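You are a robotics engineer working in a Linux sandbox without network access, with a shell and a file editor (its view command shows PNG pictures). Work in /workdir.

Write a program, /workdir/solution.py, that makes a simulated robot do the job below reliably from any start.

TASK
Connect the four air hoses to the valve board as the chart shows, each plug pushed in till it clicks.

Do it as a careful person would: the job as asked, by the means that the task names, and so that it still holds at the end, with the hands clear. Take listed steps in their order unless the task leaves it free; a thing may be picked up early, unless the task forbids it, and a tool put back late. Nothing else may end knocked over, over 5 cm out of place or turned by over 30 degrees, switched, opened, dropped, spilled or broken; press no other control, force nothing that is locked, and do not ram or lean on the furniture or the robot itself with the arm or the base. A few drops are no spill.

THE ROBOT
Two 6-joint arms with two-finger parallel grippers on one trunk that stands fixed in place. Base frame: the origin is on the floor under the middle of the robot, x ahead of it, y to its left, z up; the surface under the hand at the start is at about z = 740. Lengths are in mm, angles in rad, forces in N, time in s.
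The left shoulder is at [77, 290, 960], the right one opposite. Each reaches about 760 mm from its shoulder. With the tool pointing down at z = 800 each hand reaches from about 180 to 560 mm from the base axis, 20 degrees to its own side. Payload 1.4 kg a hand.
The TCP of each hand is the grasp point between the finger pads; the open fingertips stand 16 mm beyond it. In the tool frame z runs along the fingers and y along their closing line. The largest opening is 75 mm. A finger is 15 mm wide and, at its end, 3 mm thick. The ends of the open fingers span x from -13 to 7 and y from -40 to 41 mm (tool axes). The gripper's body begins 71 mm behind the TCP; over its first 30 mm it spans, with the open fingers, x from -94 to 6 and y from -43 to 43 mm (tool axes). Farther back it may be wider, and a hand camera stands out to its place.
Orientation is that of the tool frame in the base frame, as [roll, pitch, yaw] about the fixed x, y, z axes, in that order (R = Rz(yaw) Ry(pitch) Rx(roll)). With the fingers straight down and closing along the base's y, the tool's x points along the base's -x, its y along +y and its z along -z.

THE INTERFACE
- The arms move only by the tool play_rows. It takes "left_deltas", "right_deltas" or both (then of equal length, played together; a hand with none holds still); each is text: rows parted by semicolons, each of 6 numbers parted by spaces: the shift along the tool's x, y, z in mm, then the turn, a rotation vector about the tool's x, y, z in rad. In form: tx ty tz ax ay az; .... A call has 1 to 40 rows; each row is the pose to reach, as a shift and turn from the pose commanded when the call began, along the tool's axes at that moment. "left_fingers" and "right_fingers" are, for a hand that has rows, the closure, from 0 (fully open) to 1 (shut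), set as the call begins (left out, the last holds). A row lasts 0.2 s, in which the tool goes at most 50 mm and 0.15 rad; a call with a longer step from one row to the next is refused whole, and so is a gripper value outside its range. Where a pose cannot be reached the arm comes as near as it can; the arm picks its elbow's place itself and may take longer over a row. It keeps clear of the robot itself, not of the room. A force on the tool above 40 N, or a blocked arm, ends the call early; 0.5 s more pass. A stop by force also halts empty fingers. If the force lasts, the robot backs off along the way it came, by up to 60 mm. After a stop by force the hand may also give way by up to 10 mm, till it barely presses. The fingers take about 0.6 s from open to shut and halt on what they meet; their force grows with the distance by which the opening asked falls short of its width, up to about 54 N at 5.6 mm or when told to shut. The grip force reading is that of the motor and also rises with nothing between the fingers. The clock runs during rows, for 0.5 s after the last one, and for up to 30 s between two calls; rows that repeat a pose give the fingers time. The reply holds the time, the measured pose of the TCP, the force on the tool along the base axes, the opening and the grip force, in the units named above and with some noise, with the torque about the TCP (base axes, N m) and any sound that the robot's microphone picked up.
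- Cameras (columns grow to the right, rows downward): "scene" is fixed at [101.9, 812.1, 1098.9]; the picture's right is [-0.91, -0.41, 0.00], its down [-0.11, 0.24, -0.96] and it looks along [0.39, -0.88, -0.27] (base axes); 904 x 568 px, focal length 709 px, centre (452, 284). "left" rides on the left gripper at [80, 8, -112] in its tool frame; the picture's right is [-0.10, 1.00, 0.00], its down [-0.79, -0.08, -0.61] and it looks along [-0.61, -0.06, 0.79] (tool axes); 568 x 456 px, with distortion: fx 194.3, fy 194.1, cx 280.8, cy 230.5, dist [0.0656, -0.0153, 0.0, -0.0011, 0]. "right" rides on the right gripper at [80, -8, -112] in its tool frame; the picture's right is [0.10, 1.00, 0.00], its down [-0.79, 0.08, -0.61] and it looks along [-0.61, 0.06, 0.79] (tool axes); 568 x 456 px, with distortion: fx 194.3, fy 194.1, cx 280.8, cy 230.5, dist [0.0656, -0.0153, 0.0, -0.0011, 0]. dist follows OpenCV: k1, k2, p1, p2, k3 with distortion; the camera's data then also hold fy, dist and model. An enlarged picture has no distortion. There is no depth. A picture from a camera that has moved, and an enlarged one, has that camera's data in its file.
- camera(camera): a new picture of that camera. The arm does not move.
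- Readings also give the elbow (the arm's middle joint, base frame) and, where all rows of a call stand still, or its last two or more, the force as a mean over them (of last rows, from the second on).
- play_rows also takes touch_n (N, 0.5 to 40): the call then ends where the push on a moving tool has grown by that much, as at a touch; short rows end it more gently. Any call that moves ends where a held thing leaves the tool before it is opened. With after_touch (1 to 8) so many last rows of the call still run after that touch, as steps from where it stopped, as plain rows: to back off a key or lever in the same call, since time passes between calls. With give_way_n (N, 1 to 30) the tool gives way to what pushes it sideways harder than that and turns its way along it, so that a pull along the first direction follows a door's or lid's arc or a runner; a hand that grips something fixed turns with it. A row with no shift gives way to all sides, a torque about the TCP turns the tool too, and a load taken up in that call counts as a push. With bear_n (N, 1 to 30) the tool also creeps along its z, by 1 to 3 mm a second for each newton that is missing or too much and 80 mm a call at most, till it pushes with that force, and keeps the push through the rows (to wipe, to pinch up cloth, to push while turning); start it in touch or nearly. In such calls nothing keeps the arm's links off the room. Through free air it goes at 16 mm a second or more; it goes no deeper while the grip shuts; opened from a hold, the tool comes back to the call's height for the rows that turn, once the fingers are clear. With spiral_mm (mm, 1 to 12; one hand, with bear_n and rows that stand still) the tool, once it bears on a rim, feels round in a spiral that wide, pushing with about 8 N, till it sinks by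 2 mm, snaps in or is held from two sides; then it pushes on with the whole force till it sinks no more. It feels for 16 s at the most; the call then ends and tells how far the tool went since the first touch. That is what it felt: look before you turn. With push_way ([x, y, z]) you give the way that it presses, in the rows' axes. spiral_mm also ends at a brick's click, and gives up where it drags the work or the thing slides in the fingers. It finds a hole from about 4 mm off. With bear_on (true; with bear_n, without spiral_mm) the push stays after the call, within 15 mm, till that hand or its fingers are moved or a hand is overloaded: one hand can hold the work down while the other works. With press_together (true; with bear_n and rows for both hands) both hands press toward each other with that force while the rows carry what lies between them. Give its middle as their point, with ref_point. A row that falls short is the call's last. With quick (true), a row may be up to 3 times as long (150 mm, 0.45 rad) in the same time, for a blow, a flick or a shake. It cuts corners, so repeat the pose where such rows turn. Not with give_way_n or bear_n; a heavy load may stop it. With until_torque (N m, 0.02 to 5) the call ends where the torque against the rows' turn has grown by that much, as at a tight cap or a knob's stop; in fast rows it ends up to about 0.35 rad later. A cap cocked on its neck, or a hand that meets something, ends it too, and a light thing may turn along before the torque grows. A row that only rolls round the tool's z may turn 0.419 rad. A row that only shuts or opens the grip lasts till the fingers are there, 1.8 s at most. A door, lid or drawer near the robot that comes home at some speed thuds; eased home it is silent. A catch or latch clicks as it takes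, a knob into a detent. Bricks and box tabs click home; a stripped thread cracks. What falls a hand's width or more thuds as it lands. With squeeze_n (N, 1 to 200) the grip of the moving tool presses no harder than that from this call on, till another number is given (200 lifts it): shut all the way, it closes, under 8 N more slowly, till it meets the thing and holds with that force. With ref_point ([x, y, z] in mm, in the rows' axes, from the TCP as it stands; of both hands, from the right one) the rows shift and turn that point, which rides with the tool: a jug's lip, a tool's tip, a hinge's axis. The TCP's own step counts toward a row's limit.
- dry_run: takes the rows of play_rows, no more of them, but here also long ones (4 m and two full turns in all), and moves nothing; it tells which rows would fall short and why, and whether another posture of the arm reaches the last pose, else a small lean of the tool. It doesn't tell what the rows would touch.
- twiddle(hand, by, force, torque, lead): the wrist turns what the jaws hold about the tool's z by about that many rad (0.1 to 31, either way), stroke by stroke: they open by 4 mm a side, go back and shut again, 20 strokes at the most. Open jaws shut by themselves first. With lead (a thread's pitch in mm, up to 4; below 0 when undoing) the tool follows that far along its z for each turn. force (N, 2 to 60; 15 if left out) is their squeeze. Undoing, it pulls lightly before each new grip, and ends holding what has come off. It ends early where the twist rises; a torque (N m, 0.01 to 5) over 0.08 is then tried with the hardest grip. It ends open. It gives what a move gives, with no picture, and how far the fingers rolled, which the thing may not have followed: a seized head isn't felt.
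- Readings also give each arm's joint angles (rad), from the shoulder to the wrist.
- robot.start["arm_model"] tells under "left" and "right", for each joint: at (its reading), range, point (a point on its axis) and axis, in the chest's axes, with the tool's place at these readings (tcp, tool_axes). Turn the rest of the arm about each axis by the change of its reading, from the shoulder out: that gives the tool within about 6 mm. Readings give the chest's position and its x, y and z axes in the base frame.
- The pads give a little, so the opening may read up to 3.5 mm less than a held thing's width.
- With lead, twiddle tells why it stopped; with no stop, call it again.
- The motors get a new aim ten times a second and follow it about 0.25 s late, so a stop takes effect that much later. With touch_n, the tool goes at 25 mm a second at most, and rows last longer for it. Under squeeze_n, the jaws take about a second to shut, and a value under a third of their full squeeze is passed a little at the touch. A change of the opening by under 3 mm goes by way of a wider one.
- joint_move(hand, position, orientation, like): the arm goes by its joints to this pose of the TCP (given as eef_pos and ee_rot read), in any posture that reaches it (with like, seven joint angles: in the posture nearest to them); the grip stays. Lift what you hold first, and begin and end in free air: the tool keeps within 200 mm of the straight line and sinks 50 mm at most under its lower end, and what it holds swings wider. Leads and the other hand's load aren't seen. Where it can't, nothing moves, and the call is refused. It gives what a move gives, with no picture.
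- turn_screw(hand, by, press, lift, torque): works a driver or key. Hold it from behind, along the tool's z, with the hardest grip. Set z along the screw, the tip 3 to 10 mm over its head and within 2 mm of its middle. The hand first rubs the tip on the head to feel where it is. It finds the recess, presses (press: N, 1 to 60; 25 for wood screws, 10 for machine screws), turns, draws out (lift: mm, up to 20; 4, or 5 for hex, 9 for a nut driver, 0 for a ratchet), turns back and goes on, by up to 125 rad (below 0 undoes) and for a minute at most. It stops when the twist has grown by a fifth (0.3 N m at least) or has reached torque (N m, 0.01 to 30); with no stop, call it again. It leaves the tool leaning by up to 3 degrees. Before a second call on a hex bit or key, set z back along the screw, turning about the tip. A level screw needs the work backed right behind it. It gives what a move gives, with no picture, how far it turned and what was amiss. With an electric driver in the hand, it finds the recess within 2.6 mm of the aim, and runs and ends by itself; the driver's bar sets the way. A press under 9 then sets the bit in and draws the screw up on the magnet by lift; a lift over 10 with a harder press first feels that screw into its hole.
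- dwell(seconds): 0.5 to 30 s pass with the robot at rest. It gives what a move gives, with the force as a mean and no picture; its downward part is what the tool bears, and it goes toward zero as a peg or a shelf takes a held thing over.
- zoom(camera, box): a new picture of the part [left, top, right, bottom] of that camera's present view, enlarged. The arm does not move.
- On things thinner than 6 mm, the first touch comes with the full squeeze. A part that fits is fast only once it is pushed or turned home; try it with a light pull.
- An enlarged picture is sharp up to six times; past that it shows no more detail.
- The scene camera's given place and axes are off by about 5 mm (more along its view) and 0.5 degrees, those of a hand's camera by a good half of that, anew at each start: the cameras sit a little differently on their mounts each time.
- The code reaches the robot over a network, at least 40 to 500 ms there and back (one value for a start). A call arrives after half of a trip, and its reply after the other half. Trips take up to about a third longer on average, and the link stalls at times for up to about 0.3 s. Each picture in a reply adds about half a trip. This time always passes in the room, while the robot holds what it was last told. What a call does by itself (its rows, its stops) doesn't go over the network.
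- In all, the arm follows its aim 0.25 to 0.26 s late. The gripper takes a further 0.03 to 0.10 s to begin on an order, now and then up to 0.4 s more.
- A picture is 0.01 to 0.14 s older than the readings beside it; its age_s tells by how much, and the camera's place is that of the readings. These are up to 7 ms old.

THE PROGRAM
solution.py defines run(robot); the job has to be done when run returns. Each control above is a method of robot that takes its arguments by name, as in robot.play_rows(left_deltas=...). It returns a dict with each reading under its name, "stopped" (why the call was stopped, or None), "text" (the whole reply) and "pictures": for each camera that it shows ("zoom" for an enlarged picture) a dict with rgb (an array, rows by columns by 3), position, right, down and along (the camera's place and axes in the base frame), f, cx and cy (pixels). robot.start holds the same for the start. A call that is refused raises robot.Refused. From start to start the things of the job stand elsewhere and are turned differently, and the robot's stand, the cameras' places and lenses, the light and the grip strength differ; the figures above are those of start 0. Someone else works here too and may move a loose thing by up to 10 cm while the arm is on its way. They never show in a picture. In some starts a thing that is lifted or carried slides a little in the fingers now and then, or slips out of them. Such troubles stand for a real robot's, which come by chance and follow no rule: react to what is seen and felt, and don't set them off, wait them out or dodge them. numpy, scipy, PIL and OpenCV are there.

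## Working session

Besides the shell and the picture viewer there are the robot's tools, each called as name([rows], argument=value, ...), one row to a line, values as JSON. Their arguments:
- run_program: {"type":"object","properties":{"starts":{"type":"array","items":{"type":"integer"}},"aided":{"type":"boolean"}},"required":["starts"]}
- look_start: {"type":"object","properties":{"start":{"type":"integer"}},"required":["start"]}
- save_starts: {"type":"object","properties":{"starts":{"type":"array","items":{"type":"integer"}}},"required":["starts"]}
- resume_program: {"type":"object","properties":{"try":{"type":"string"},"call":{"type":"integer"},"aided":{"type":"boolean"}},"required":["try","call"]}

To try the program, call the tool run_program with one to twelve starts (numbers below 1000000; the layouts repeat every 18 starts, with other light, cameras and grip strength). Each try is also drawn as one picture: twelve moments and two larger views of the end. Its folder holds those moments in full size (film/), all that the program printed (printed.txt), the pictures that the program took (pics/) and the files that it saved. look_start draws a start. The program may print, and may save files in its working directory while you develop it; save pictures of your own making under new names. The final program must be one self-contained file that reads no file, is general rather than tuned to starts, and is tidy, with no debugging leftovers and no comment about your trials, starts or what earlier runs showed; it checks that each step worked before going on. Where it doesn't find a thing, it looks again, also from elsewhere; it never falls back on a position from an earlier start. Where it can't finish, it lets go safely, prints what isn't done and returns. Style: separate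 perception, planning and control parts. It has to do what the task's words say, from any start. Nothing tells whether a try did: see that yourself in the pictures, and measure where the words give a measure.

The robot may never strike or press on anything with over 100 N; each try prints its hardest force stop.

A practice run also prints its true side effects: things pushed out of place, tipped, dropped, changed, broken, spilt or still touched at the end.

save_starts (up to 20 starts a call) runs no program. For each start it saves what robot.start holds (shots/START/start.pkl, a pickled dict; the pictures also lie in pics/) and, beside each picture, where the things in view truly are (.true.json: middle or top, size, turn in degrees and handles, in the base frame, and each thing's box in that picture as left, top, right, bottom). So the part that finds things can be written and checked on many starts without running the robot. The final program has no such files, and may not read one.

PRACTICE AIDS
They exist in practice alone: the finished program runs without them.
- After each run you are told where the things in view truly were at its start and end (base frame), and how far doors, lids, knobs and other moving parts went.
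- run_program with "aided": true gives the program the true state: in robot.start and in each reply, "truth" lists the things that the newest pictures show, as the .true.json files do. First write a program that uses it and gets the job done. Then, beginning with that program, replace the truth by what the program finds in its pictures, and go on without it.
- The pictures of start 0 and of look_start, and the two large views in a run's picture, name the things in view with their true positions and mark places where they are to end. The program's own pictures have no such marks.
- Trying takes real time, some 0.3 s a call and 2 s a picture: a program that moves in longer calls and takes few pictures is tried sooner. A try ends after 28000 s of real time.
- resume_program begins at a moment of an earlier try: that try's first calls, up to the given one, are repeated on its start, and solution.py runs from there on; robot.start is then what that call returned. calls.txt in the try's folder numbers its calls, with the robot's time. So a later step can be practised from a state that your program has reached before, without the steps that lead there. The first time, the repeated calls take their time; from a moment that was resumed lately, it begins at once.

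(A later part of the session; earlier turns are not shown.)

```bash
cd /workdir/dev; ls -la; wc -l a_head.py b_view.py c_board.py d_plug.py d2_sense.py e_arm.py g_plan.py h_arm.py i_ins.py i_job.py z_dbg.py; cat build.sh; cat a_head.py
```

```text
total 388
drwxr-xr-x 2 agent agent  4096 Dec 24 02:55 .
drwxr-xr-x 9 agent agent  4096 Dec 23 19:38 ..
-rw-r--r-- 1 agent agent  5720 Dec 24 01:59 a_head.py
-rw-r--r-- 1 agent agent  2829 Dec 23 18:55 b_view.py
-rw-r--r-- 1 agent agent  2037 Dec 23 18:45 base.py
-rwxr-xr-x 1 agent agent   346 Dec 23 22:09 build.sh
-rw-r--r-- 1 agent agent  9888 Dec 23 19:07 c_board.py
-rw-r--r-- 1 agent agent  2993 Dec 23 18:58 ctl0.py
-rw-r--r-- 1 agent agent  9671 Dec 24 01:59 d2_sense.py
-rw-r--r-- 1 agent agent  9163 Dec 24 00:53 d_plug.py
-rw-r--r-- 1 agent agent   713 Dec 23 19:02 dbg.py
-rw-r--r-- 1 agent agent  1153 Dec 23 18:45 e1.py
-rw-r--r-- 1 agent agent   988 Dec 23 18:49 e2.py
-rw-r--r-- 1 agent agent  1574 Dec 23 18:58 e3.py
-rw-r--r-- 1 agent agent  7180 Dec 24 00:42 e_arm.py
-rw-r--r-- 1 agent agent   788 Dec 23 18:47 fit1.py
-rw-r--r-- 1 agent agent   772 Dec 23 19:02 fit2.py
-rw-r--r-- 1 agent agent 22186 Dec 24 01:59 g_plan.py
-rw-r--r-- 1 agent agent  1347 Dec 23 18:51 geo1.py
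-rw-r--r-- 1 agent agent  1460 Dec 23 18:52 geo2.py
-rw-r--r-- 1 agent agent  1302 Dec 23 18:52 geo3.py
-rw-r--r-- 1 agent agent   973 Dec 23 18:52 geo4.py
-rw-r--r-- 1 agent agent  1495 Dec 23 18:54 glyph.py
-rw-r--r-- 1 agent agent  9555 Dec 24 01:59 h_arm.py
-rw-r--r-- 1 agent agent  6634 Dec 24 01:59 i_ins.py
-rw-r--r-- 1 agent agent 10470 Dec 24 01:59 i_job.py
-rw-r--r-- 1 agent agent   985 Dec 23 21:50 lay.py
-rw-r--r-- 1 agent agent  2513 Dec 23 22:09 ld.py
-rw-r--r-- 1 agent agent   848 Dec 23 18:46 mont.py
-rw-r--r-- 1 agent agent  3123 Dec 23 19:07 p1.py
-rw-r--r-- 1 agent agent   522 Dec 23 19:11 p2.py
-rw-r--r-- 1 agent agent  3588 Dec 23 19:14 p3.py
-rw-r--r-- 1 agent agent   509 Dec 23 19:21 p4.py
-rw-r--r-- 1 agent agent   727 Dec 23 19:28 p5.py
-rw-r--r-- 1 agent agent  1365 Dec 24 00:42 p6.py
-rw-r--r-- 1 agent agent  1140 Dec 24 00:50 p7.py
-rw-r--r-- 1 agent agent  1528 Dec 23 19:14 pc.py
-rw-r--r-- 1 agent agent  1413 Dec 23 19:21 pr.py
-rw-r--r-- 1 agent agent  1141 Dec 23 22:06 r2.py
-rw-r--r-- 1 agent agent  1460 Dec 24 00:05 r3.py
-rw-r--r-- 1 agent agent   981 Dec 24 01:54 r4.py
-rw-r--r-- 1 agent agent   670 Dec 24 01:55 r5.py
-rw-r--r-- 1 agent agent  1020 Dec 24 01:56 r6.py
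-rw-r--r-- 1 agent agent   854 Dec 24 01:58 r7.py
-rw-r--r-- 1 agent agent   988 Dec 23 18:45 reach.py
-rw-r--r-- 1 agent agent   910 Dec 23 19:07 rec.py
-rw-r--r-- 1 agent agent   488 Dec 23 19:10 show.py
-rw-r--r-- 1 agent agent  1232 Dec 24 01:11 st.py
-rw-r--r-- 1 agent agent  3811 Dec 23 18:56 t_ba.py
-rw-r--r-- 1 agent agent  1742 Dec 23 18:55 t_board.py
-rw-r--r-- 1 agent agent  2092 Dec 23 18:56 t_cal.py
-rw-r--r-- 1 agent agent  1090 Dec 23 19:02 t_plug.py
-rw-r--r-- 1 agent agent   818 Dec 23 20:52 tr.py
-rw-r--r-- 1 agent agent   908 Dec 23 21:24 v1.py
-rw-r--r-- 1 agent agent  4710 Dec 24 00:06 v10.py
-rw-r--r-- 1 agent agent  2702 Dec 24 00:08 v11.py
-rw-r--r-- 1 agent agent   447 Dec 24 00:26 v12.py
-rw-r--r-- 1 agent agent   806 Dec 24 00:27 v13.py
-rw-r--r-- 1 agent agent  1237 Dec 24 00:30 v14.py
-rw-r--r-- 1 agent agent   761 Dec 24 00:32 v15.py
-rw-r--r-- 1 agent agent   575 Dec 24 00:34 v16.py
-rw-r--r-- 1 agent agent   750 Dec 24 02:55 v17.py
-rw-r--r-- 1 agent agent   776 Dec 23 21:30 v2.py
-rw-r--r-- 1 agent agent  1286 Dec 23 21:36 v3.py
-rw-r--r-- 1 agent agent   511 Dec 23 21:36 v4.py
-rw-r--r-- 1 agent agent  2429 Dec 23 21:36 v5.py
-rw-r--r-- 1 agent agent  1051 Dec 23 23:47 v6.py
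-rw-r--r-- 1 agent agent  4557 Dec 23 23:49 v7.py
-rw-r--r-- 1 agent agent  1310 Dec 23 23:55 v8.py
-rw-r--r-- 1 agent agent  1910 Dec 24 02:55 v9.py
-rw-r--r-- 1 agent agent  1325 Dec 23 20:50 x1.py
-rw-r--r-- 1 agent agent  2538 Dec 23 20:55 x2.py
-rw-r--r-- 1 agent agent  1980 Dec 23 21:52 x3.py
-rw-r--r-- 1 agent agent  1502 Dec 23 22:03 x4.py
-rw-r--r-- 1 agent agent  1218 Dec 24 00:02 x5.py
-rw-r--r-- 1 agent agent  3414 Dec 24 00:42 z_dbg.py
-rw-r--r-- 1 agent agent  1496 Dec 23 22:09 z_res.py
  148 a_head.py
   77 b_view.py
  203 c_board.py
  177 d_plug.py
  178 d2_sense.py
  143 e_arm.py
  400 g_plan.py
  196 h_arm.py
  140 i_ins.py
  211 i_job.py
   55 z_dbg.py
 1928 total
#!/bin/bash
cd /workdir/dev
M="a_head.py b_view.py c_board.py d_plug.py d2_sense.py e_arm.py g_plan.py h_arm.py i_ins.py i_job.py"
if [ "$1" = final ]; then cat $M | grep -v '^ *DBG(' > ../solution.py; else cat $M z_dbg.py $@ > ../solution.py; fi
python3 -m pyflakes ../solution.py 2>/dev/null | grep -v DBG; python3 -m py_compile ../solution.py
"""Connect the four air hoses to the valve board as its chart shows.

Everything is worked out in the board's frame: the origin lies on the table under the middle of the row of
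ports, x points into the board, y to the left and z up.  Lengths are in mm, angles in rad, forces in N.
"""
import contextlib
import functools
import itertools
from dataclasses import dataclass, field, replace

import cv2
import numpy as np
from scipy import ndimage
from scipy.optimize import least_squares
from scipy.spatial.transform import Rotation

# ======================================================================================================
# The parts and the hand
# ======================================================================================================
HANDS = ("left", "right")
COLOURS = ("red", "yellow", "green", "blue")
BIT = {colour: 1 << index for index, colour in enumerate(COLOURS)}
TABLE_Z, TABLE_FRONT, TABLE_LEFT = 740.0, -227.0, 365.0

PORT_NAMES = ("C1", "C2", "1A", "1B", "2A", "2B", "L1", "L2")
PORT_Y = np.array([196.0, 144.0, 75.0, 25.0, -25.0, -75.0, -144.0, -196.0])
PORT_Z = 45.0
RING_RADII = (5.0, 9.9)
PLATE_FRONT, PLATE_TOP, PLATE_HALF = -4.0, 8.0, 216.0
BLOCK_TOP = 84.0
BLOCK_SPANS = ((-212.0, -180.0), (-160.0, -128.0), (-98.0, 98.0), (128.0, 160.0), (180.0, 212.0))

# The lettering over the ports: pen strokes of each sign, and for each port the two signs' left ends,
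# their base line over the port and their size.
STROKES = {
    "1": ([(1.1, 10), (5, 12.2), (5, 1)], [(1, 1), (8.3, 1)]),
    "2": ([(1.4, 9.9), (2.5, 11.5), (4.9, 12.1), (7.1, 11.5), (8.1, 9.6), (7, 7.4), (2.5, 3.4), (1.2, 1), (8.4, 1)],),
    "A": ([(1.4, 1), (6.4, 12), (11.5, 1)], [(3.2, 4.1), (9.6, 4.1)]),
    "B": ([(8, 6.8), (10.6, 5.2), (10.7, 2.5), (8.2, 1), (1.3, 1), (1.3, 12), (7.8, 12), (10, 11), (10.1, 9), (8, 6.9),
           (1.3, 6.8)],),
    "C": ([(11.2, 9.9), (9.4, 11.6), (6.6, 12.1), (3.6, 11.3), (1.8, 9), (1.3, 6.5), (1.8, 4), (3.6, 1.7), (6.6, 0.9),
           (9.4, 1.4), (11.3, 3.4)],),
    "L": ([(1.4, 12), (1.4, 1), (9.2, 1)],),
}
LETTERING = ((-11.9, 2.4, 20.6, 1.0), (-11.9, 2.2, 20.6, 1.0), (-11.7, -1.2, 20.7, 1.0), (-11.6, -0.6, 20.6, 1.0),
             (-11.9, -1.2, 20.6, 1.0), (-12.0, -0.5, 20.5, 1.0), (-10.9, 1.6, 20.1, 1.07), (-10.7, 1.0, 20.1, 1.07))
LABEL_RISE, LABEL_FRONT = 27.0, -0.25

# A plug along its own x, from the middle of its coloured body.
BODY_HALF, NUT_END, PIN_END, COLLAR_END = 10.85, 18.3, 31.3, -19.5
HEX_FLAT, HEX_CORNER = 7.25, 8.37
PIN_TIP, SEATED_DEPTH = np.array([PIN_END, 0, 0]), 12.5

# A hose: from plug to plug when straight; from a port to the other plug when drawn out, and when it begins to
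# push that plug away; how far a narrow loop stands out from the board.
HOSE_RADIUS = 2.75
HOSE_LENGTH, HOSE_SPAN, HOSE_SLACK, LOOP_REACH = 340.0, 290.0, 240.0, 165.0

# The hand in the tool's frame.  A finger is a wedge: how far it reaches along -x, its thickness and its z, at both ends.
FINGER_ROOT, FINGER_END = (-94.0, 29.0, -71.0), (-4.0, 2.5, 16.0)
FINGER_TIP = np.array([7.0, 0.0, 16.0])
CAMERA_MIDDLE, CAMERA_HALF = np.array([86.0, 0.0, -120.0]), np.array([15.0, 22.0, 15.0])
FULL_GAP = 75.0
STAND_FRONT, STAND_TOP = 203.0, 872.0  # base frame: the camera's middle keeps before or above the robot's own stand


# ======================================================================================================
# Geometry
# ======================================================================================================
def turn(vector):
    return cv2.Rodrigues(np.asarray(vector, float))[0]


def turn_of(matrix):
    return Rotation.from_matrix(matrix).as_rotvec()


def apply(matrix, vector):
    return (matrix @ vector[..., None])[..., 0]


def unit(vector):
    return vector / np.linalg.norm(vector)


def wrap(angle):
    return (angle + np.pi) % (2 * np.pi) - np.pi


@dataclass
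class Pose:
    """A rigid frame, or a row of them: its origin p and its axes, the columns of R."""
    p: np.ndarray
    R: np.ndarray

    def __matmul__(self, other):
        return Pose(self.p + apply(self.R, other.p), self.R @ other.R)

    def __call__(self, points):
        return np.asarray(points, float) @ np.swapaxes(self.R, -1, -2) + self.p

    def __getitem__(self, index):
        return Pose(self.p[index], self.R[index])

    def inverse(self):
        back = np.swapaxes(self.R, -1, -2)
        return Pose(-apply(back, self.p), back)

    def moved(self, shift):
        return Pose(self.p + shift, self.R)

    def changed(self, step):
        """Shifted by step[:3] and turned about its origin by step[3:], both along the outer axes."""
        return Pose(self.p + step[:3], turn(step[3:]) @ self.R)

    def step_to(self, other):
        return np.concatenate([other.p - self.p, turn_of(other.R @ np.swapaxes(self.R, -1, -2))], -1)

    @property
    def heading(self):
        return np.arctan2(self.R[..., 1, 0], self.R[..., 0, 0])

    def levelled(self):
        return flat_pose(*self.p, self.heading)


def stack(poses):
    return Pose(np.array([pose.p for pose in poses]), np.array([pose.R for pose in poses]))


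def flat_pose(x, y, z, heading):
    return Pose(np.array([x, y, z], float), turn([0, 0, heading]))


def port_point(port):
    return np.array([0.0, PORT_Y[port], PORT_Z])


def plug_at_port(port, depth):
    """A plug in line with a port, its pin's tip `depth` beyond the mouth."""
    return flat_pose(depth - PIN_END, PORT_Y[port], PORT_Z, 0)


def tool_pose(point, heading, lean):
    """Fingers down with the camera behind them, their tips swung forward, towards `heading`, by `lean`."""
    return Pose(np.array(point, float), turn([0, 0, heading]) @ turn([0, np.pi - lean, 0]))
```

```bash
cd /workdir/dev; cat g_plan.py
```

```text
# ======================================================================================================
# Planning: grips
# ======================================================================================================
@dataclass
class Grip:
    """A way to take a lying plug or stretch: the tool's pose in that part's level frame, and the way in."""
    kind: type
    lean: float
    roll: float
    skew: float
    gap: float
    tool: Pose
    up: np.ndarray
    cost: float

    @property
    def turned_back(self):
        return abs(self.skew) > np.pi / 2

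    def straightened(self):
        return make_grip(self.kind, np.degrees(self.lean), 0, 180 * self.turned_back)


LEANS, PLAYS = (38, 33, 43), (9.5, 5.0)
HOVER = 70.0


def make_grip(kind, lean, roll=0, skew=0, play=PLAYS[0], cost=0.0):
    """Angles in degrees: fingers leaning along the part, tipped to its side, and askew to it (shutting turns it)."""
    askew = abs((skew + 90) % 180 - 90)
    cost += (roll / 15) ** 2 + (askew / 17) ** 2 + (PLAYS[0] - play) / 3
    lean, roll, skew, askew = np.radians([lean, roll, skew, askew])
    gap = 2 * kind.radius / np.cos(askew) + 19 * np.tan(askew) + play
    depth = (kind.height - (gap / 2 + 1) * abs(np.sin(roll))) / np.cos(roll)
    tipped = Pose(np.zeros(3), turn([0, 0, skew]) @ turn([roll, 0, 0]))
    upright = tool_pose([-2.5, 0, -depth], 0, lean)
    return Grip(kind, lean, roll, skew, gap, tipped @ upright.moved(-upright.R @ FINGER_TIP), tipped.R[:, 2], cost)


PLUGGING_GRIPS = [make_grip(Plug, lean, *rest, cost=((lean - LEANS[0]) / 10) ** 2) for lean, *rest in
                  itertools.product(LEANS, (0, 8, -8, 16, -16), (0, 8, -8, 16, -16, 24, -24), PLAYS)]


@functools.lru_cache(maxsize=None)
def laying_grips(kind, turned_back):
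    rolls = (0, 10, -10, 18, -18) if kind is Plug else (0, 9, -9)
    return [make_grip(kind, lean, roll, 180 * turned_back + skew, play, abs(lean - 15) / 40)
            for lean, roll, skew, play in itertools.product((0, 15, 28), rolls, (0, 15, -15), PLAYS)]


def hand_points(gap):
    """Points on the outside of the fingers, the gripper's body and the camera, in the tool's frame."""
    front, thickness, z = np.linspace(FINGER_ROOT, FINGER_END, 18).T
    fingers = [np.c_[x, side * (gap / 2 + thickness), z] for x in np.linspace(front, FINGER_TIP[0], 3) for side in (-1, 1)]
    body = list(itertools.product(np.linspace(-94, 6, 6), (-43, 43), (-74, -101)))
    camera = CAMERA_MIDDLE + CAMERA_HALF * np.array(list(itertools.product((-1, 0, 1), repeat=3)))
    return np.concatenate([*fingers, body, camera])


def fixtures(seated):
    """Boxes, as lowest and highest corner, round the board, what stands beside and behind it, and seated plugs."""
    boxes = [((0, -PLATE_HALF, -50), (70, PLATE_HALF, BLOCK_TOP)), ((10, -92, -50), (70, 92, 102)),
             ((PLATE_FRONT, -PLATE_HALF - 8, -50), (80, PLATE_HALF + 8, PLATE_TOP)),
             ((-190, -700, -50), (0, -298, 28)), ((-5, -700, -50), (200, -250, 55)),
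             ((55, -700, -50), (300, 700, 120)), ((85, -700, -50), (300, 700, 300))]
    boxes += [((-40, PORT_Y[port] - 9, PORT_Z - 9), (0, PORT_Y[port] + 9, PORT_Z + 9)) for port in seated]
    return np.array(boxes, float)


def clearance(points, boxes):
    """The least distance from each set of points to the boxes; below zero inside one."""
    beyond = np.maximum(boxes[:, 0] - points[..., None, :], points[..., None, :] - boxes[:, 1])
    gaps = np.linalg.norm(np.maximum(beyond, 0), axis=-1) + np.minimum(beyond.max(-1), 0)
    return gaps.min((-1, -2))


def overhang(points):
    """How far points lie in the strip along the table's edges from which a nudge could push a plug off."""
    return np.maximum(np.maximum(TABLE_FRONT + 22 - points[..., 0], points[..., 1] - TABLE_LEFT + 32), 0)


def finger_room(grip):
    """Points of the room that the fingers pass on their way down and in, in the part's level frame."""
    across = np.linspace(grip.kind.radius + 2.5, grip.gap / 2 + 3, 4)
    heights = np.array([2, 9, 17, 27, 39]) - grip.kind.height
    points = np.array(list(itertools.product((-9, -4, 1, 6, 11), np.r_[across, -across], heights)))
    return points @ turn([0, 0, grip.skew]).T + np.outer(points[:, 2], [*grip.up[:2], 0])


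def pinch_risk(part, grips, other):
    """The risk, from 0 to 1, that each grip of a part takes a hose along or lands on a plug, which is half as bad."""
    line = (part.pose.levelled().inverse() @ other.pose)(np.outer(np.linspace(*other.extent, 15), [1, 0, 0]))
    skews, gaps = np.array([(grip.skew, grip.gap) for grip in grips]).T[..., None]
    spots = (line @ [1, 1j, 0]) * np.exp(-1j * skews)
    abreast = np.abs(spots.real - 1) < 7 + 1.1 * other.radius
    inside = np.clip((gaps / 2 + 2.25 + other.radius - np.abs(spots.imag)) / 3, 0, 1)
    return (abreast * inside).max(1) / (2 if isinstance(other, Plug) else 1)


# ======================================================================================================
# Planning: the next step
# ======================================================================================================
WAITING_Y, FREE_Y = 310.0, -45.0  # where a waiting hose's left plug is laid, and the least y for its right one
OPEN_SPOTS = ((-120.0, 30.0), (-170.0, -50.0), (-170.0, 110.0))
# Costs: of a grip that pinches a second thing, of a step that only prepares another, and of a hose out of its turn.
PINCHING, DETOUR, OUT_OF_TURN = 20.0, 8.0, 14.0


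@dataclass
class Step:
    """Take a plug or a stretch with an arm, and either push it into a port or lay it down at a better place."""
    arm: object
    part: object
    grip: Grip
    cost: float
    port: int = None
    place: Pose = None

    @property
    def grips(self):
        return PLUGGING_GRIPS if self.place is None else laying_grips(self.grip.kind, self.grip.turned_back)

    def tool(self, height):
        """The tool's pose on its way to the grip, `height` short of it."""
        level = self.part.pose.levelled()
        return (level @ self.grip.tool).moved(level.R @ self.grip.up * height)


def cheapest(steps):
    return min((step for step in steps if step is not None and np.isfinite(step.cost)), key=lambda step: step.cost,
               default=None)


def dearer(steps, extra):
    return [replace(step, cost=step.cost + extra) for step in steps]


@dataclass
class Hose:
    """The loose plugs of one colour, from right to left."""
    colour: str
    plugs: list

    def x_at(self, y):
        """Where the straight line between the plugs runs at `y`."""
        return np.interp(y, *np.array([plug.pose.p[1::-1] for plug in self.plugs]).T)

    def touches(self, other):
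        """Whether the two hoses cross or lie against each other."""
        low = max(hose.plugs[0].pose.p[1] for hose in (self, other))
        high = min(hose.plugs[-1].pose.p[1] for hose in (self, other))
        apart = self.x_at([low, high]) - other.x_at([low, high])
        return low < high and apart.max() > -10 and apart.min() < 10


class Planner:
    """Chooses the next step from what lies where, what each arm can reach and what has failed so far.

    A finished hose stands out from the board as a loop, under which no plug can be taken.  So the hoses are
    finished one by one, the narrow loops first and from right to left.  Those that have to wait are drawn to the
    left beforehand, which brings one plug between the two sides' loops and the other beside them.
    """

    def __init__(self, arms, chart):
        self.arms, self.chart = arms, chart
        self.seated, self.failures, self.moves = set(), [], []
        self.middle = {arm.hand: arm.model.solve(tool_pose([-110, 40 * arm.side, 40], 0, 0.5), arm.chain.zero)[0]
                       for arm in arms}
        self.pushers = {(arm.hand, port) for arm in arms for port in range(len(PORT_Y)) if self.can_push(arm, port)}
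        self.first = min(COLOURS, key=lambda colour: (np.ptp(self.ports(colour)), PORT_Y[self.ports(colour)[0]]))

    def ports(self, colour):
        return [port for port, wanted in enumerate(self.chart) if wanted == colour]

    def open_ports(self, colour):
        return [port for port in self.ports(colour) if port not in self.seated]

    def seated_ports(self, colour):
        return [port for port in self.ports(colour) if port in self.seated]

    def loops(self):
        """The lowest and highest y of each finished hose."""
        return [np.sort(PORT_Y[self.ports(colour)]) for colour in COLOURS if not self.open_ports(colour)]

    def covered(self, points, margin):
        """Which points lie under a loop, or within `margin` of its sides."""
        x, y = points[..., 0], points[..., 1]
        return np.any([(low - margin < y) & (y < high + margin) for low, high in self.loops()], 0) & (x > -LOOP_REACH - 20)

    # What an arm can do
    def reaches(self, arm, poses, margin=0.05):
        q, miss = arm.model.solve(poses, self.middle[arm.hand], margin)
        camera = (arm.chain.tool(q) @ Pose(CAMERA_MIDDLE, np.eye(3))).p
        return (miss < 1) & ((camera[..., 0] > STAND_FRONT) | (camera[..., 2] > STAND_TOP))

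    def can_push(self, arm, port):
        poses = [plug_at_port(port, SEATED_DEPTH + 25) @ make_grip(Plug, lean).tool for lean in LEANS]
        return PORT_Y[port] * arm.side > -100 and self.reaches(arm, stack(poses)).all()

    def pushing_arms(self, colour):
        return [arm for arm in self.arms if any((arm.hand, port) in self.pushers for port in self.open_ports(colour))]

    def grip_costs(self, arm, part, grips, table=None):
        """What speaks against each grip: awkward angles, a narrow pass by the board, and things under the fingers."""
        level = part.pose.levelled()
        tools = level @ stack([grip.tool for grip in grips])
        ups = np.array([grip.up for grip in grips]) @ level.R.T
        hands = np.array([tools[i](hand_points(grip.gap)) for i, grip in enumerate(grips)])
        room = np.min([clearance(hands + height * ups[:, None], fixtures(self.seated))
                       for height in np.linspace(0, HOVER, 4)], 0)
        costs = np.array([grip.cost for grip in grips]) + (np.clip(8 - room, 0, None) / 4) ** 2
        usable = np.flatnonzero(room > 0)
        for height, margin in ((0, 0.05), (HOVER, 0.035)):
            if len(usable):
                usable = usable[self.reaches(arm, tools.moved(height * ups)[usable], margin)]
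        if table is not None and len(usable):
            points = level(np.array([finger_room(grips[i]) for i in usable]))
            costs[usable] += 2.5 * np.sqrt(table.cluttered(points, part).sum(1) / 4)
            costs += PINCHING * np.max([pinch_risk(part, grips, other) for other in table.neighbours(part)] or [0], 0)
        return np.where(np.isin(np.arange(len(grips)), usable), costs, np.inf)

    def best_grip(self, arm, part, grips, table=None):
        costs = self.grip_costs(arm, part, grips, table)
        for step in self.failures:
            if step.arm is arm and step.part.colour == part.colour and distance(step.part, part) < 25:
                costs += [1.2 + (grip is step.grip) for grip in grips]
        return grips[costs.argmin()], costs.min()

    def looking_gap(self, step, height, most):
        """How wide the fingers may open, `height` short of a grip, to let the camera see between them."""
        roomy = [gap for gap in np.linspace(step.grip.gap, most, 5)
                 if clearance(step.tool(height)(hand_points(gap)), fixtures(self.seated)) > 7]
        return max(roomy, default=step.grip.gap)

    # Plugging in
    def first_end_cost(self, plug, port, hose):
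        """What speaks against beginning a hose with this plug and port: mostly, where its other plug will get to."""
        if self.seated_ports(hose.colour):
            return 0.0
        if len(hose.plugs) < 2:
            return 4.0
        from_left = plug is hose.plugs[-1]
        way = hose.plugs[0 if from_left else -1].pose.p - port_point(port)
        span = np.hypot(*way[:2])
        covered = self.covered(port_point(port) + way * min(HOSE_SPAN / span, 1), 45)
        crossed = from_left != (port == self.ports(hose.colour)[0])
        return max(HOSE_SLACK - span, 0) / 25 + 6.0 * covered + 2.5 * crossed + 2.0 * from_left

    def plugging_steps(self, hose, table):
        for plug, arm in itertools.product(hose.plugs, self.pushing_arms(hose.colour)):
            grip, cost = self.best_grip(arm, plug, PLUGGING_GRIPS, table)
            for port in self.open_ports(hose.colour):
                if (arm.hand, port) in self.pushers:
                    yield Step(arm, plug, grip, cost + self.first_end_cost(plug, port, hose), port=port)

    def way_to(self, port, plug):
        """Poses that take a lifted plug before its port, and its hose round the tips of loops that it lies under."""
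        y, way = plug.p[1], [plug.moved([min(-70 - plug.p[0], 0), 0, 0])]
        passed = [loop for loop in self.loops() for anchor in self.seated_ports(self.chart[port])
                  if all((leg - y) * (leg - end) < 0 for leg in loop for end in PORT_Y[[anchor, port]])]
        if passed:
            side, legs = np.sign(y - PORT_Y[port]), np.ravel(passed)
            near, far = legs[np.argmax(legs * side)], legs[np.argmin(legs * side)]
            way += [flat_pose(-LOOP_REACH, near + 20 * side, 80, 0.55 * side),
                    flat_pose(-LOOP_REACH, far - 70 * side, 90, 0.2 * side)]
        return way + [plug_at_port(port, -45).moved([0, 0, 30])]

    # Moving things on the table
    def carrying_steps(self, part, places, drawbacks, table):
        for plug in table.plugs:
            if plug.colour == part.colour and distance(plug, part) < HOSE_LENGTH / 2:
                drawbacks = drawbacks + overhang(plug.pose.p + places.p - part.pose.p) / 1.5
        for arm, turned_back in itertools.product(self.arms, (False, True)):
            grip, cost = self.best_grip(arm, part, laying_grips(type(part), turned_back), table)
            if np.isfinite(cost):
                total = np.where(self.reaches(arm, places @ grip.straightened().tool), cost + drawbacks, np.inf)
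                yield Step(arm, part, grip, total.min(), place=places[total.argmin()])

    def moving_steps(self, part, places, drawbacks, table):
        """Steps that bring a part to one of the places; where it is hard to take, its hose is taken near it."""
        if not len(drawbacks):
            return []
        steps = list(self.carrying_steps(part, places, drawbacks, table))
        if all(step.cost > min(drawbacks) + 2.5 for step in steps):
            near = [other for other in table.stretches if other.colour == part.colour and 30 < distance(other, part) < 115]
            for stretch in near[::2]:
                with_part = places @ (part.pose.levelled().inverse() @ stretch.pose)
                steps += self.carrying_steps(stretch, with_part, drawbacks + 1.0 + distance(stretch, part) / 45, table)
        return dearer(steps, 0.8 * self.moves.count(part.colour))

    def handy_places(self, plug, table):
        """Places from which a plug could be taken to its port with ease, and what speaks against each."""
        places = stack([flat_pose(x, y, HEX_FLAT, plug.pose.heading + swing) for x, y, swing in itertools.product(
            (-80, -110, -140, -170), np.arange(-240, 281, 40), np.radians(np.arange(-75, 76, 25)))])
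        shift, swing = places.p - plug.pose.p, np.abs(wrap(places.heading - plug.pose.heading))
        plain = places @ make_grip(Plug, LEANS[0]).tool
        handy = np.any([self.reaches(arm, plain, 0.3) for arm in self.pushing_arms(plug.colour)], 0)
        handy &= np.linalg.norm(shift, axis=1) + 60 * swing > 40
        for port in self.seated_ports(plug.colour):
            handy &= np.linalg.norm(places.p - port_point(port), axis=1) < HOSE_SPAN
        around = np.array(list(itertools.product(np.arange(-14, 30, 4), np.arange(-20, 21, 4), (-5, 10, 25))), float)
        points = places.p[:, None] + around @ np.swapaxes(places.R, 1, 2)
        clutter = table.cluttered(points, plug).sum(1)
        backward = np.clip(-shift @ plug.pose.R[:, 0], 0, None)
        drawbacks = (np.sqrt(clutter / 4) + 3.0 * self.covered(places.p, 25) + np.linalg.norm(shift, axis=1) / 120 +
                     backward / 150 + 0.7 * swing)
        return places[handy], drawbacks[handy]

    def clearing_steps(self, plug, table):
        """Steps that take a loose hose or plug, which lies against this plug, a little to the side."""
        level, plain = plug.pose.levelled(), [make_grip(Plug, LEANS[0])]
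        against = [other for other in table.neighbours(plug)
                   if self.open_ports(other.colour) and pinch_risk(plug, plain, other)[0] > 0.2]
        if not against:
            return []
        other = min(against, key=functools.partial(distance, plug))
        aside, along = np.copysign(38, level.inverse()(other.pose.p)[1]), np.array([0.0, -25.0, 25.0])
        places = stack([other.pose.levelled().moved(level.R @ [shift, aside, 0]) for shift in along])
        free = (places.p[:, 0] < -25) & (overhang(places.p) == 0)
        return self.moving_steps(other, places[free], np.abs(along[free]) / 50, table)

    def easing_steps(self, plug, table):
        """Steps after which a plug that is hard to take will be easier to."""
        unhindered = min(self.best_grip(arm, plug, PLUGGING_GRIPS)[1] for arm in self.pushing_arms(plug.colour))
        return (self.moving_steps(plug, *self.handy_places(plug, table), table) +
                dearer(self.clearing_steps(plug, table), min(unhindered, 5.0)))

    def waiting_places(self, hose, others):
        """Places far to the left for a hose's left plug, and what speaks against each: mostly, hoses close by."""
        heads, rows = np.arange(-190.0, -59.0, 5.0), np.array([WAITING_Y - HOSE_LENGTH, 150.0, WAITING_Y])
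        own = hose.x_at(rows[0])
        lines = heads[:, None] + np.outer(own - heads, [0.6, 0.25, 0.0])
        drawbacks = np.abs(heads - own) / 100
        for other in others:
            side = np.sign(own - other.x_at(rows[0]))
            drawbacks += (np.clip(45 - side * (lines - other.x_at(rows)), 0, 60) ** 2).mean(1) / 500
        return stack([flat_pose(x, WAITING_Y, HEX_FLAT, np.pi / 2) for x in heads]), drawbacks - drawbacks.min()

    def drawing_steps(self, hoses, table):
        """Steps that draw a waiting hose to the left; they are urgent where it is in the way of the first hose."""
        first = [hose for hose in hoses if hose.colour == self.first]
        begun = any(self.seated_ports(hose.colour) for hose in hoses)
        for hose in hoses:
            if (hose.colour == self.first or len(hose.plugs) < 2 or hose.plugs[0].pose.p[1] > FREE_Y
                    or hose.plugs[1].pose.p[1] > WAITING_Y - 25 or self.moves.count(hose.colour) > 3):
                continue
            places, drawbacks = self.waiting_places(hose, [other for other in hoses if other is not hose])
            delay = 8.0 if begun else 2.0 if first and not hose.touches(first[0]) else -6.0
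            delay += (hose.plugs[1].pose.p[1] - 120) / 150  # the longest way first, while the others have room to yield
            yield from self.moving_steps(hose.plugs[1], places, drawbacks + delay, table)
            yield from dearer(self.clearing_steps(hose.plugs[1], table), DETOUR + delay)

    def saving_steps(self, table):
        """Steps that take a loose hose's plug away from the table's edge."""
        for plug in table.plugs:
            if overhang(plug.pose.p) > 3 and not self.seated_ports(plug.colour) and self.moves.count(plug.colour) < 6:
                x, y, _ = plug.pose.p
                place = flat_pose(max(x, TABLE_FRONT + 40), min(y, WAITING_Y - 5), HEX_FLAT, plug.pose.heading)
                yield from self.moving_steps(plug, stack([place]), np.array([-12.0]), table)

    def fetching_steps(self, colour, table):
        """Steps that pull in the far end of a hose whose plug isn't to be seen."""
        ends = [plug.pose.p for plug in table.plugs if plug.colour == colour]
        stretches = [stretch for stretch in table.stretches if stretch.colour == colour]
        if len(ends) == len(self.open_ports(colour)) or not stretches:
            return []
        spot = np.array([*OPEN_SPOTS[self.moves.count(colour) % len(OPEN_SPOTS)], HOSE_RADIUS])
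        anchor = [*ends, *map(port_point, self.seated_ports(colour)), spot][0]
        last = max(stretches, key=lambda stretch: np.linalg.norm(stretch.pose.p - anchor))
        places = stack([last.pose.moved(unit(spot - last.pose.p) * pull) for pull in (110, 85, 60)])
        return self.moving_steps(last, places, np.arange(3.0), table)

    # The choice
    def hoses(self, table):
        """The unfinished hoses in the order in which they are to be connected."""
        def turn_to_come(hose):
            ports = self.ports(hose.colour)
            narrow = np.ptp(ports) == 1
            return len(self.open_ports(hose.colour)), not narrow, PORT_Y[ports[0]] if narrow else -hose.x_at(FREE_Y)

        plugs = sorted(table.plugs, key=lambda plug: plug.pose.p[1])
        hoses = [Hose(colour, [plug for plug in plugs if plug.colour == colour]) for colour in COLOURS]
        return sorted((hose for hose in hoses if hose.plugs), key=turn_to_come)

    def next_step(self, table):
        hoses = self.hoses(table)
        best = cheapest([*self.saving_steps(table), *self.drawing_steps(hoses, table),
                         *(step for colour in COLOURS for step in self.fetching_steps(colour, table))])
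        for rank, hose in enumerate(hoses):
            if best is not None and best.cost < OUT_OF_TURN * rank:
                break
            steps = list(self.plugging_steps(hose, table))
            if all(step.cost > DETOUR for step in steps):
                for plug in hose.plugs:
                    outlook = min(self.first_end_cost(plug, port, hose) for port in self.open_ports(hose.colour))
                    steps += dearer(self.easing_steps(plug, table), DETOUR + outlook)
            best = cheapest([best, *dearer(steps, OUT_OF_TURN * rank)])
        return best
```

```bash
cd /workdir/dev; cat h_arm.py i_ins.py
```

```text
# ======================================================================================================
# Control: one arm
# ======================================================================================================
SHAKE = np.array([1.9, -1.7, 1.5, -1.3, 1.1, -0.9, 0.7, -0.5, 0, 0])
SHAKE_SIGNS = np.array(list(itertools.product((1, -1), repeat=6)))
MOST_BIAS = np.array([0.03, 0.03, 0.03, 0.1, 0.1, 0.1])
HELD_GAPS = {Plug: (11.5, 17.8), Stretch: (0.9, 7.0)}


class Setback(Exception):
    """A step went wrong; the job goes on from a new look at the table."""


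def require(condition, trouble):
    if not condition:
        raise Setback(trouble)


class Link:
    """The robot's controls, keeping the newest readings and counting the clicks that were heard."""

    def __init__(self, robot):
        self.robot, self.readings, self.clicks = robot, robot.start, 0

    def call(self, control, **arguments):
        try:
            reply = getattr(self.robot, control)(**arguments)
        except self.robot.Refused as refusal:
            raise Setback(f"the robot refused {control} ({refusal})") from refusal
        heard = " ".join(line for line in reply["text"].splitlines() if line.startswith("heard"))
        self.clicks += "snap" in heard or "click" in heard
        if "left_eef_pos" in reply:
            self.readings = reply
        return reply


class Arm:
    """Moves one arm to true poses in the board's frame, making up for its soft joints and their friction."""

    def __init__(self, link, hand):
        start = link.robot.start
        self.link, self.hand, self.side = link, hand, 1 if hand == "left" else -1
        self.chain = Chain(start, hand)
        self.lens = start["pictures"][hand]
        self.model = Calibration(self.chain, read_pose(start, hand).inverse() @ camera_pose(self.lens))
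        self.aim, self.aim_is_sure, self.bias, self.tint = None, False, np.zeros(6), None

    def reading(self, name):
        return self.link.readings[f"{self.hand}_{name}"]

    def posture(self, tool=None):
        """The joint readings, made finer by the tool's pose, which is given to more digits."""
        tool = tool or read_pose(self.link.readings, self.hand)
        return self.chain.solve(tool, np.array(self.reading("joint angles"))[JOINTS])[0]

    @property
    def tool(self):
        return self.model.tool(self.posture())

    def holds(self, kind):
        low, high = HELD_GAPS[kind]
        return low < self.reading("finger_gap") < high

    @property
    def holds_something(self):
        return self.reading("finger_gap") > HELD_GAPS[Stretch][0] and self.reading("gripper_force") > 10

    def look(self, point, zoom):
        """An enlarged picture about `point`, placed by the calibration, and the posture it was taken in."""
        size = np.array(self.lens["rgb"].shape[1::-1])
        x, y, depth = self.model.camera(self.posture()).inverse()(point)
        flat = np.array([x, y]) / max(depth, 1.0)
        radial = min(flat @ flat, 2.5)
        bulge = 1 + np.dot(self.lens["dist"][:2], [radial, radial ** 2]) if "dist" in self.lens else 1
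        half = size / zoom / 2
        middle = np.clip(flat * bulge * self.lens["f"] + [self.lens["cx"], self.lens["cy"]], half, size - half)
        box = [int(round(edge)) for edge in (*(middle - half), *(middle + half))]
        picture = self.link.call("zoom", camera=self.hand, box=box)["pictures"]["zoom"]
        q = self.posture(camera_pose(picture) @ self.model.mount.inverse())
        return View(picture["rgb"], self.model.camera(q), picture["f"], np.array([picture["cx"], picture["cy"]])), q

    def sight(self, point, zoom):
        view = self.look(point, zoom)[0]
        return Sight(view, Colours(view.rgb, self.tint), view.f / np.linalg.norm(view.camera.p - point))

    def take_aim(self):
        """Make the motors' aim known by setting it to where the arm is."""
        aim = np.clip(self.posture(), *(self.chain.limits.T + [[0.02], [-0.02]]))
        pose = self.chain.tool(aim)
        self.aim, self.aim_is_sure = aim, False
        with contextlib.suppress(Setback):
            self.link.call("joint_move", hand=self.hand, position=pose.p.tolist(),
                           orientation=Rotation.from_matrix(pose.R).as_euler("xyz").tolist(),
                           like=np.insert(aim, 2, 0).tolist())
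            self.aim_is_sure = True

    def play(self, aims, gap=None):
        """Lead the motors through these joint aims, a row each; False if the robot ended the call early."""
        if self.aim is None:
            self.take_aim()
        path = [self.aim]
        for aim in np.clip(aims, *(self.chain.limits.T + [[0.005], [-0.005]])):
            step = self.chain.tool(path[-1]).step_to(self.chain.tool(aim))
            parts = int(max(np.linalg.norm(step[:3]) / 44, np.linalg.norm(step[3:]) / 0.135)) + 1
            path += list(np.linspace(path[-1], aim, parts + 1)[1:])
        fingers = {} if gap is None else {self.hand + "_fingers": 1 - gap / FULL_GAP}
        for first in range(1, len(path), 40):
            part = np.array(path[first:first + 40])
            rows = self.chain.tool(self.aim).inverse() @ self.chain.tool(part)
            text = "; ".join(" ".join(f"{value:.5f}" for value in row) for row in np.c_[rows.p, turn_of(rows.R)])
            reply = self.link.call("play_rows", **{self.hand + "_deltas": text}, **fingers)
            self.aim = part[-1]
            if reply["stopped"] or "out of reach" in reply["text"]:
                self.aim = None
                return False
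        return True

    def set_gap(self, gap):
        if self.aim is None:
            self.take_aim()
        return self.play([self.aim] * 6, gap)

    def leading(self, postures):
        """Aims for these postures, each leading by as much as friction holds its joint back."""
        before = self.posture()
        lag = self.chain.friction(postures[-1])
        lead = np.zeros(6) if self.aim is None else np.clip(self.aim - self.bias - before, *lag)
        aims = []
        for change, posture in zip(np.diff([before, *postures], axis=0), postures):
            lead = np.clip(lead + 14 * change, *lag)
            aims.append(posture + lead + self.bias)
        return np.array(aims)

    def move(self, *poses, step=35.0, gap=None):
        """Go along straight lines through `poses`; False if they are out of reach or the robot stopped."""
        q = self.posture()
        here, postures = self.model.tool(q), []
        for pose in poses:
            way = here.step_to(pose)
            parts = int(max(np.linalg.norm(way[:3]), 290 * np.linalg.norm(way[3:])) / step) + 1
            for share in np.arange(1, parts + 1) / parts:
                q, miss = self.model.solve(here.changed(way * share), q)
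                if miss > 30:
                    return False
                postures.append(q)
            here = pose
        return self.play(self.leading(postures + postures[-1:] * 2), gap)

    def travel(self, pose, height=115.0, **options):
        """Go to `pose` by way of a height at which the fingers pass over everything."""
        for _ in range(2):
            ends = [end.moved([0, 0, height - end.p[2]]) for end in (self.tool, pose) if end.p[2] < height - 5]
            if self.move(*ends, pose, **options):
                return True
        return False

    def steady(self, pose, point, within, gap=None):
        """Shake the joints free of their friction about `pose`, and make up for the load that holds them off it.

        The joints swing against each other so that `point` of the tool moves little.  That goes on till the point
        is no farther off than `within`, or three times.
        """
        q = self.model.solve(pose, self.posture())[0]
        low, high = self.chain.friction(q)
        swings = SHAKE_SIGNS * (high - low) / 2
        shifts = swings @ self.chain.jacobian(q, point)[:3].T
        swing = swings[np.argmin(np.linalg.norm(shifts, axis=1) - 0.1 * shifts[:, 2])]
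        for _ in range(3):
            if not self.play(q + self.bias + (low + high) / 2 + np.outer(SHAKE, swing), gap):
                return False
            self.bias = np.clip(self.bias + 0.9 * (q - self.posture()), -MOST_BIAS, MOST_BIAS)
            if np.linalg.norm(pose(point) - self.tool(point)) < within:
                break
        return True

    def relax(self):
        """Stop pushing or pulling at whatever the fingers hold."""
        self.bias = np.zeros(6)
        self.play([self.posture()])

    def push_lead(self, q, point):
        """By how much the aims have to lead for a point of the tool to push towards the board with one newton."""
        return self.chain.jacobian(q, point)[:3].T @ self.model.board().R[:, 0] / STIFFNESS

    def press(self, pose, point, forces):
        """Hold `pose` while a point of the tool pushes towards the board with one force after the other."""
        q = self.model.solve(pose, self.posture())[0]
        return self.play(q + self.bias + np.outer(forces, self.push_lead(q, point)))

    def rub(self, poses, point, force, sway):
        """Go through `poses`, pushing towards the board and swaying the wrist from side to side."""
        postures = self.model.solve(stack(poses), self.posture())[0]
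        forces = force * np.minimum(np.arange(1, len(poses) + 1) / 2, 1)
        aims = self.leading(postures) + np.outer(forces, self.push_lead(postures[0], point))
        aims[:, WRIST_YAW] += sway * np.resize([0, 1, 0, -1], len(poses))
        return self.play(aims)


# ======================================================================================================
# Control: a plug into its port
# ======================================================================================================
HELD_SPREAD = (15.0, 3.0, 10.0, 0.55, 0.5, 0.06)
# The pin is rubbed down and up over the face to find the mouth: between these heights, and along one line after the
# other.  The lines are given towards the arm's own side, to which the arm yields when it pushes.
TOUCH_HEIGHT, SWEEP_ENDS, SWEEP_STEP = 4.5, (-7.5, 8.0), 0.67
SWEEP_LINES, RUB_DRIFT = (1.7, 1.7, 3.5, 3.5, -0.1, -0.1), -1.6
RUB_FORCE, RUB_SWAY, ENTRY_FORCE, PUSH_FORCES = 4.0, 0.065, 13.0, (24.0, 28.0, 32.0, 32.0)
ENTERED_DEPTH, LATCH_TRAVEL = 2.6, 4.3


def upright_tool(plug, held):
    """The tool's pose that puts the held plug on the axis of `plug`, with the fingers closing level."""
    side = plug.R.T @ (plug @ held.inverse()).R[:, 1]
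    return plug @ Pose(np.zeros(3), turn([-np.arctan(side[2] / side[1]), 0, 0])) @ held.inverse()


class Insertion:
    """Lines a held plug up by sight, finds the port's mouth by touch and pushes the plug home.

    `held` is the plug's pose in the tool's frame, and `offset` is where sight and touch have found the mouth to
    be, from where the calibration has it.
    """

    def __init__(self, arm, port, colour, held):
        self.arm, self.port, self.colour = arm, port, colour
        self.held = held
        self.offset, self.clicks = np.zeros(3), arm.link.clicks

    @property
    def pin(self):
        return self.held(PIN_TIP)

    @property
    def tip(self):
        """The pin's tip, from the middle of the mouth."""
        return self.arm.tool(self.pin) - port_point(self.port) - self.offset

    @property
    def clicked(self):
        return self.arm.link.clicks > self.clicks

    def tool_at(self, depth, across=0.0, height=0.0):
        return upright_tool(plug_at_port(self.port, depth).moved(self.offset + [0, across, height]), self.held)

    def finger_room(self):
        return clearance(self.tool_at(SEATED_DEPTH)(hand_points(2 * HEX_CORNER)), fixtures(()))

    def check(self, moved):
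        require(self.arm.holds(Plug), f"the {self.colour} plug slipped out")
        require(moved, f"the {self.colour} plug's way to {PORT_NAMES[self.port]} is barred")

    def look(self):
        """See how the plug sits in the fingers and where the mouth is."""
        sight = self.arm.sight(self.arm.tool(self.held([20, 0, 3])), 5.0)
        in_hand = replace(sight, view=sight.view.seen_from(self.arm.model.seat()))
        plug = search_plug(in_hand, self.colour, self.held, HELD_SPREAD)
        DBG('held', plug, self.held)
        require(plug.quality > SURE_QUALITY, f"the {self.colour} plug sits badly in the fingers")
        mouth = locate_port(sight.view, self.port)
        DBG('mouth', mouth if mouth is None else mouth - port_point(self.port))
        if mouth is not None and np.linalg.norm(mouth - port_point(self.port)) < 5.5:
            self.offset[1:] = (mouth - port_point(self.port))[1:]
        moved = np.linalg.norm(plug.pose(PIN_TIP) - self.pin)
        self.held = plug.pose
        return moved

    def line_up(self, height):
        """Bring the pin's tip to rest on the face, `height` above the mouth, and take the face's depth from that."""
        across = (SWEEP_LINES[0] - RUB_DRIFT / 2) * self.arm.side
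        for _ in range(3):
            pose = self.tool_at(-13, 0, 3)
            self.check(self.arm.move(pose, step=7.0) and self.arm.steady(pose, self.pin, 3.0))
            if self.look() < 9:
                break
        pose = self.tool_at(-6, across, height)
        self.check(self.arm.move(pose, step=5.0) and self.arm.steady(pose, self.pin, 2.5))
        DBG('tip', self, 'steady')
        for _ in range(3):
            self.check(self.arm.rub([self.tool_at(2, across, height)] * 4, self.pin, RUB_FORCE, 0.0))
            DBG('tip', self, 'touch')
            depth = self.tip[0]
            self.offset[0] += depth
            if depth < 6:
                break
        DBG('room', self.finger_room(), self.offset)
        require(self.finger_room() > -5, f"the {self.colour} plug has slid too far into the fingers")

    def shove(self, force, lean=0.0):
        """Push along the plug for a moment, and ease off again."""
        _, across, height = self.tip
        pose = self.tool_at(4 + 0.4 * force, across, height)
        pivot = Pose(pose(self.held.p), np.eye(3))
        pose = pivot @ Pose(np.zeros(3), turn([0, -lean, 0])) @ pivot.inverse() @ pose
        pushed = self.arm.press(pose, self.pin, [force, force, force, 3.0, 3.0])
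        DBG('tip', self, f'shove {force}')
        return pushed

    def seek(self):
        """Rub the pin over the face till it sinks into the mouth; True if it did."""
        height, drift = TOUCH_HEIGHT, RUB_DRIFT * self.arm.side
        for line, end in zip(np.multiply(SWEEP_LINES, self.arm.side), itertools.cycle(SWEEP_ENDS)):
            heights = np.linspace(height, end, int(abs(end - height) / SWEEP_STEP) + 1)
            poses = [self.tool_at(1, line - drift, height) for height in heights]
            self.check(self.arm.rub(poses, self.pin, RUB_FORCE, RUB_SWAY))
            DBG('tip', self, f'rub {line:.1f} {drift:.1f}')
            height, drift = end, np.clip(drift + 0.7 * (self.tip[1] - line), -7, 7)
            self.shove(ENTRY_FORCE)
            if self.clicked or self.tip[0] > ENTERED_DEPTH:
                return True
            self.check(True)
        return False

    def push_home(self):
        """Push, harder each time, till the plug has clicked and gone all the way."""
        home = min(self.tip[0] + LATCH_TRAVEL, SEATED_DEPTH - 1.5)
        for count, force in enumerate(PUSH_FORCES):
            if self.clicked and (self.tip[0] > home or count == len(PUSH_FORCES) - 1):
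                break
            self.shove(force, 0.07 * min(count, 2) * (self.finger_room() < 1.5))
            if not self.arm.holds(Plug):
                break

    def run(self):
        for attempt in range(4):
            moved = self.arm.move(self.tool_at(-26, 0, 3), step=10.0)
            if attempt and self.arm.holds(Plug) and self.tip[0] > SEATED_DEPTH - 6:
                return  # it doesn't come out again, so it has latched
            self.check(moved)
            self.line_up(TOUCH_HEIGHT + 2 * (attempt % 2))
            if self.seek():
                self.push_home()
            if self.clicked:
                return
        raise Setback(f"the {self.colour} plug doesn't click into {PORT_NAMES[self.port]}")
```

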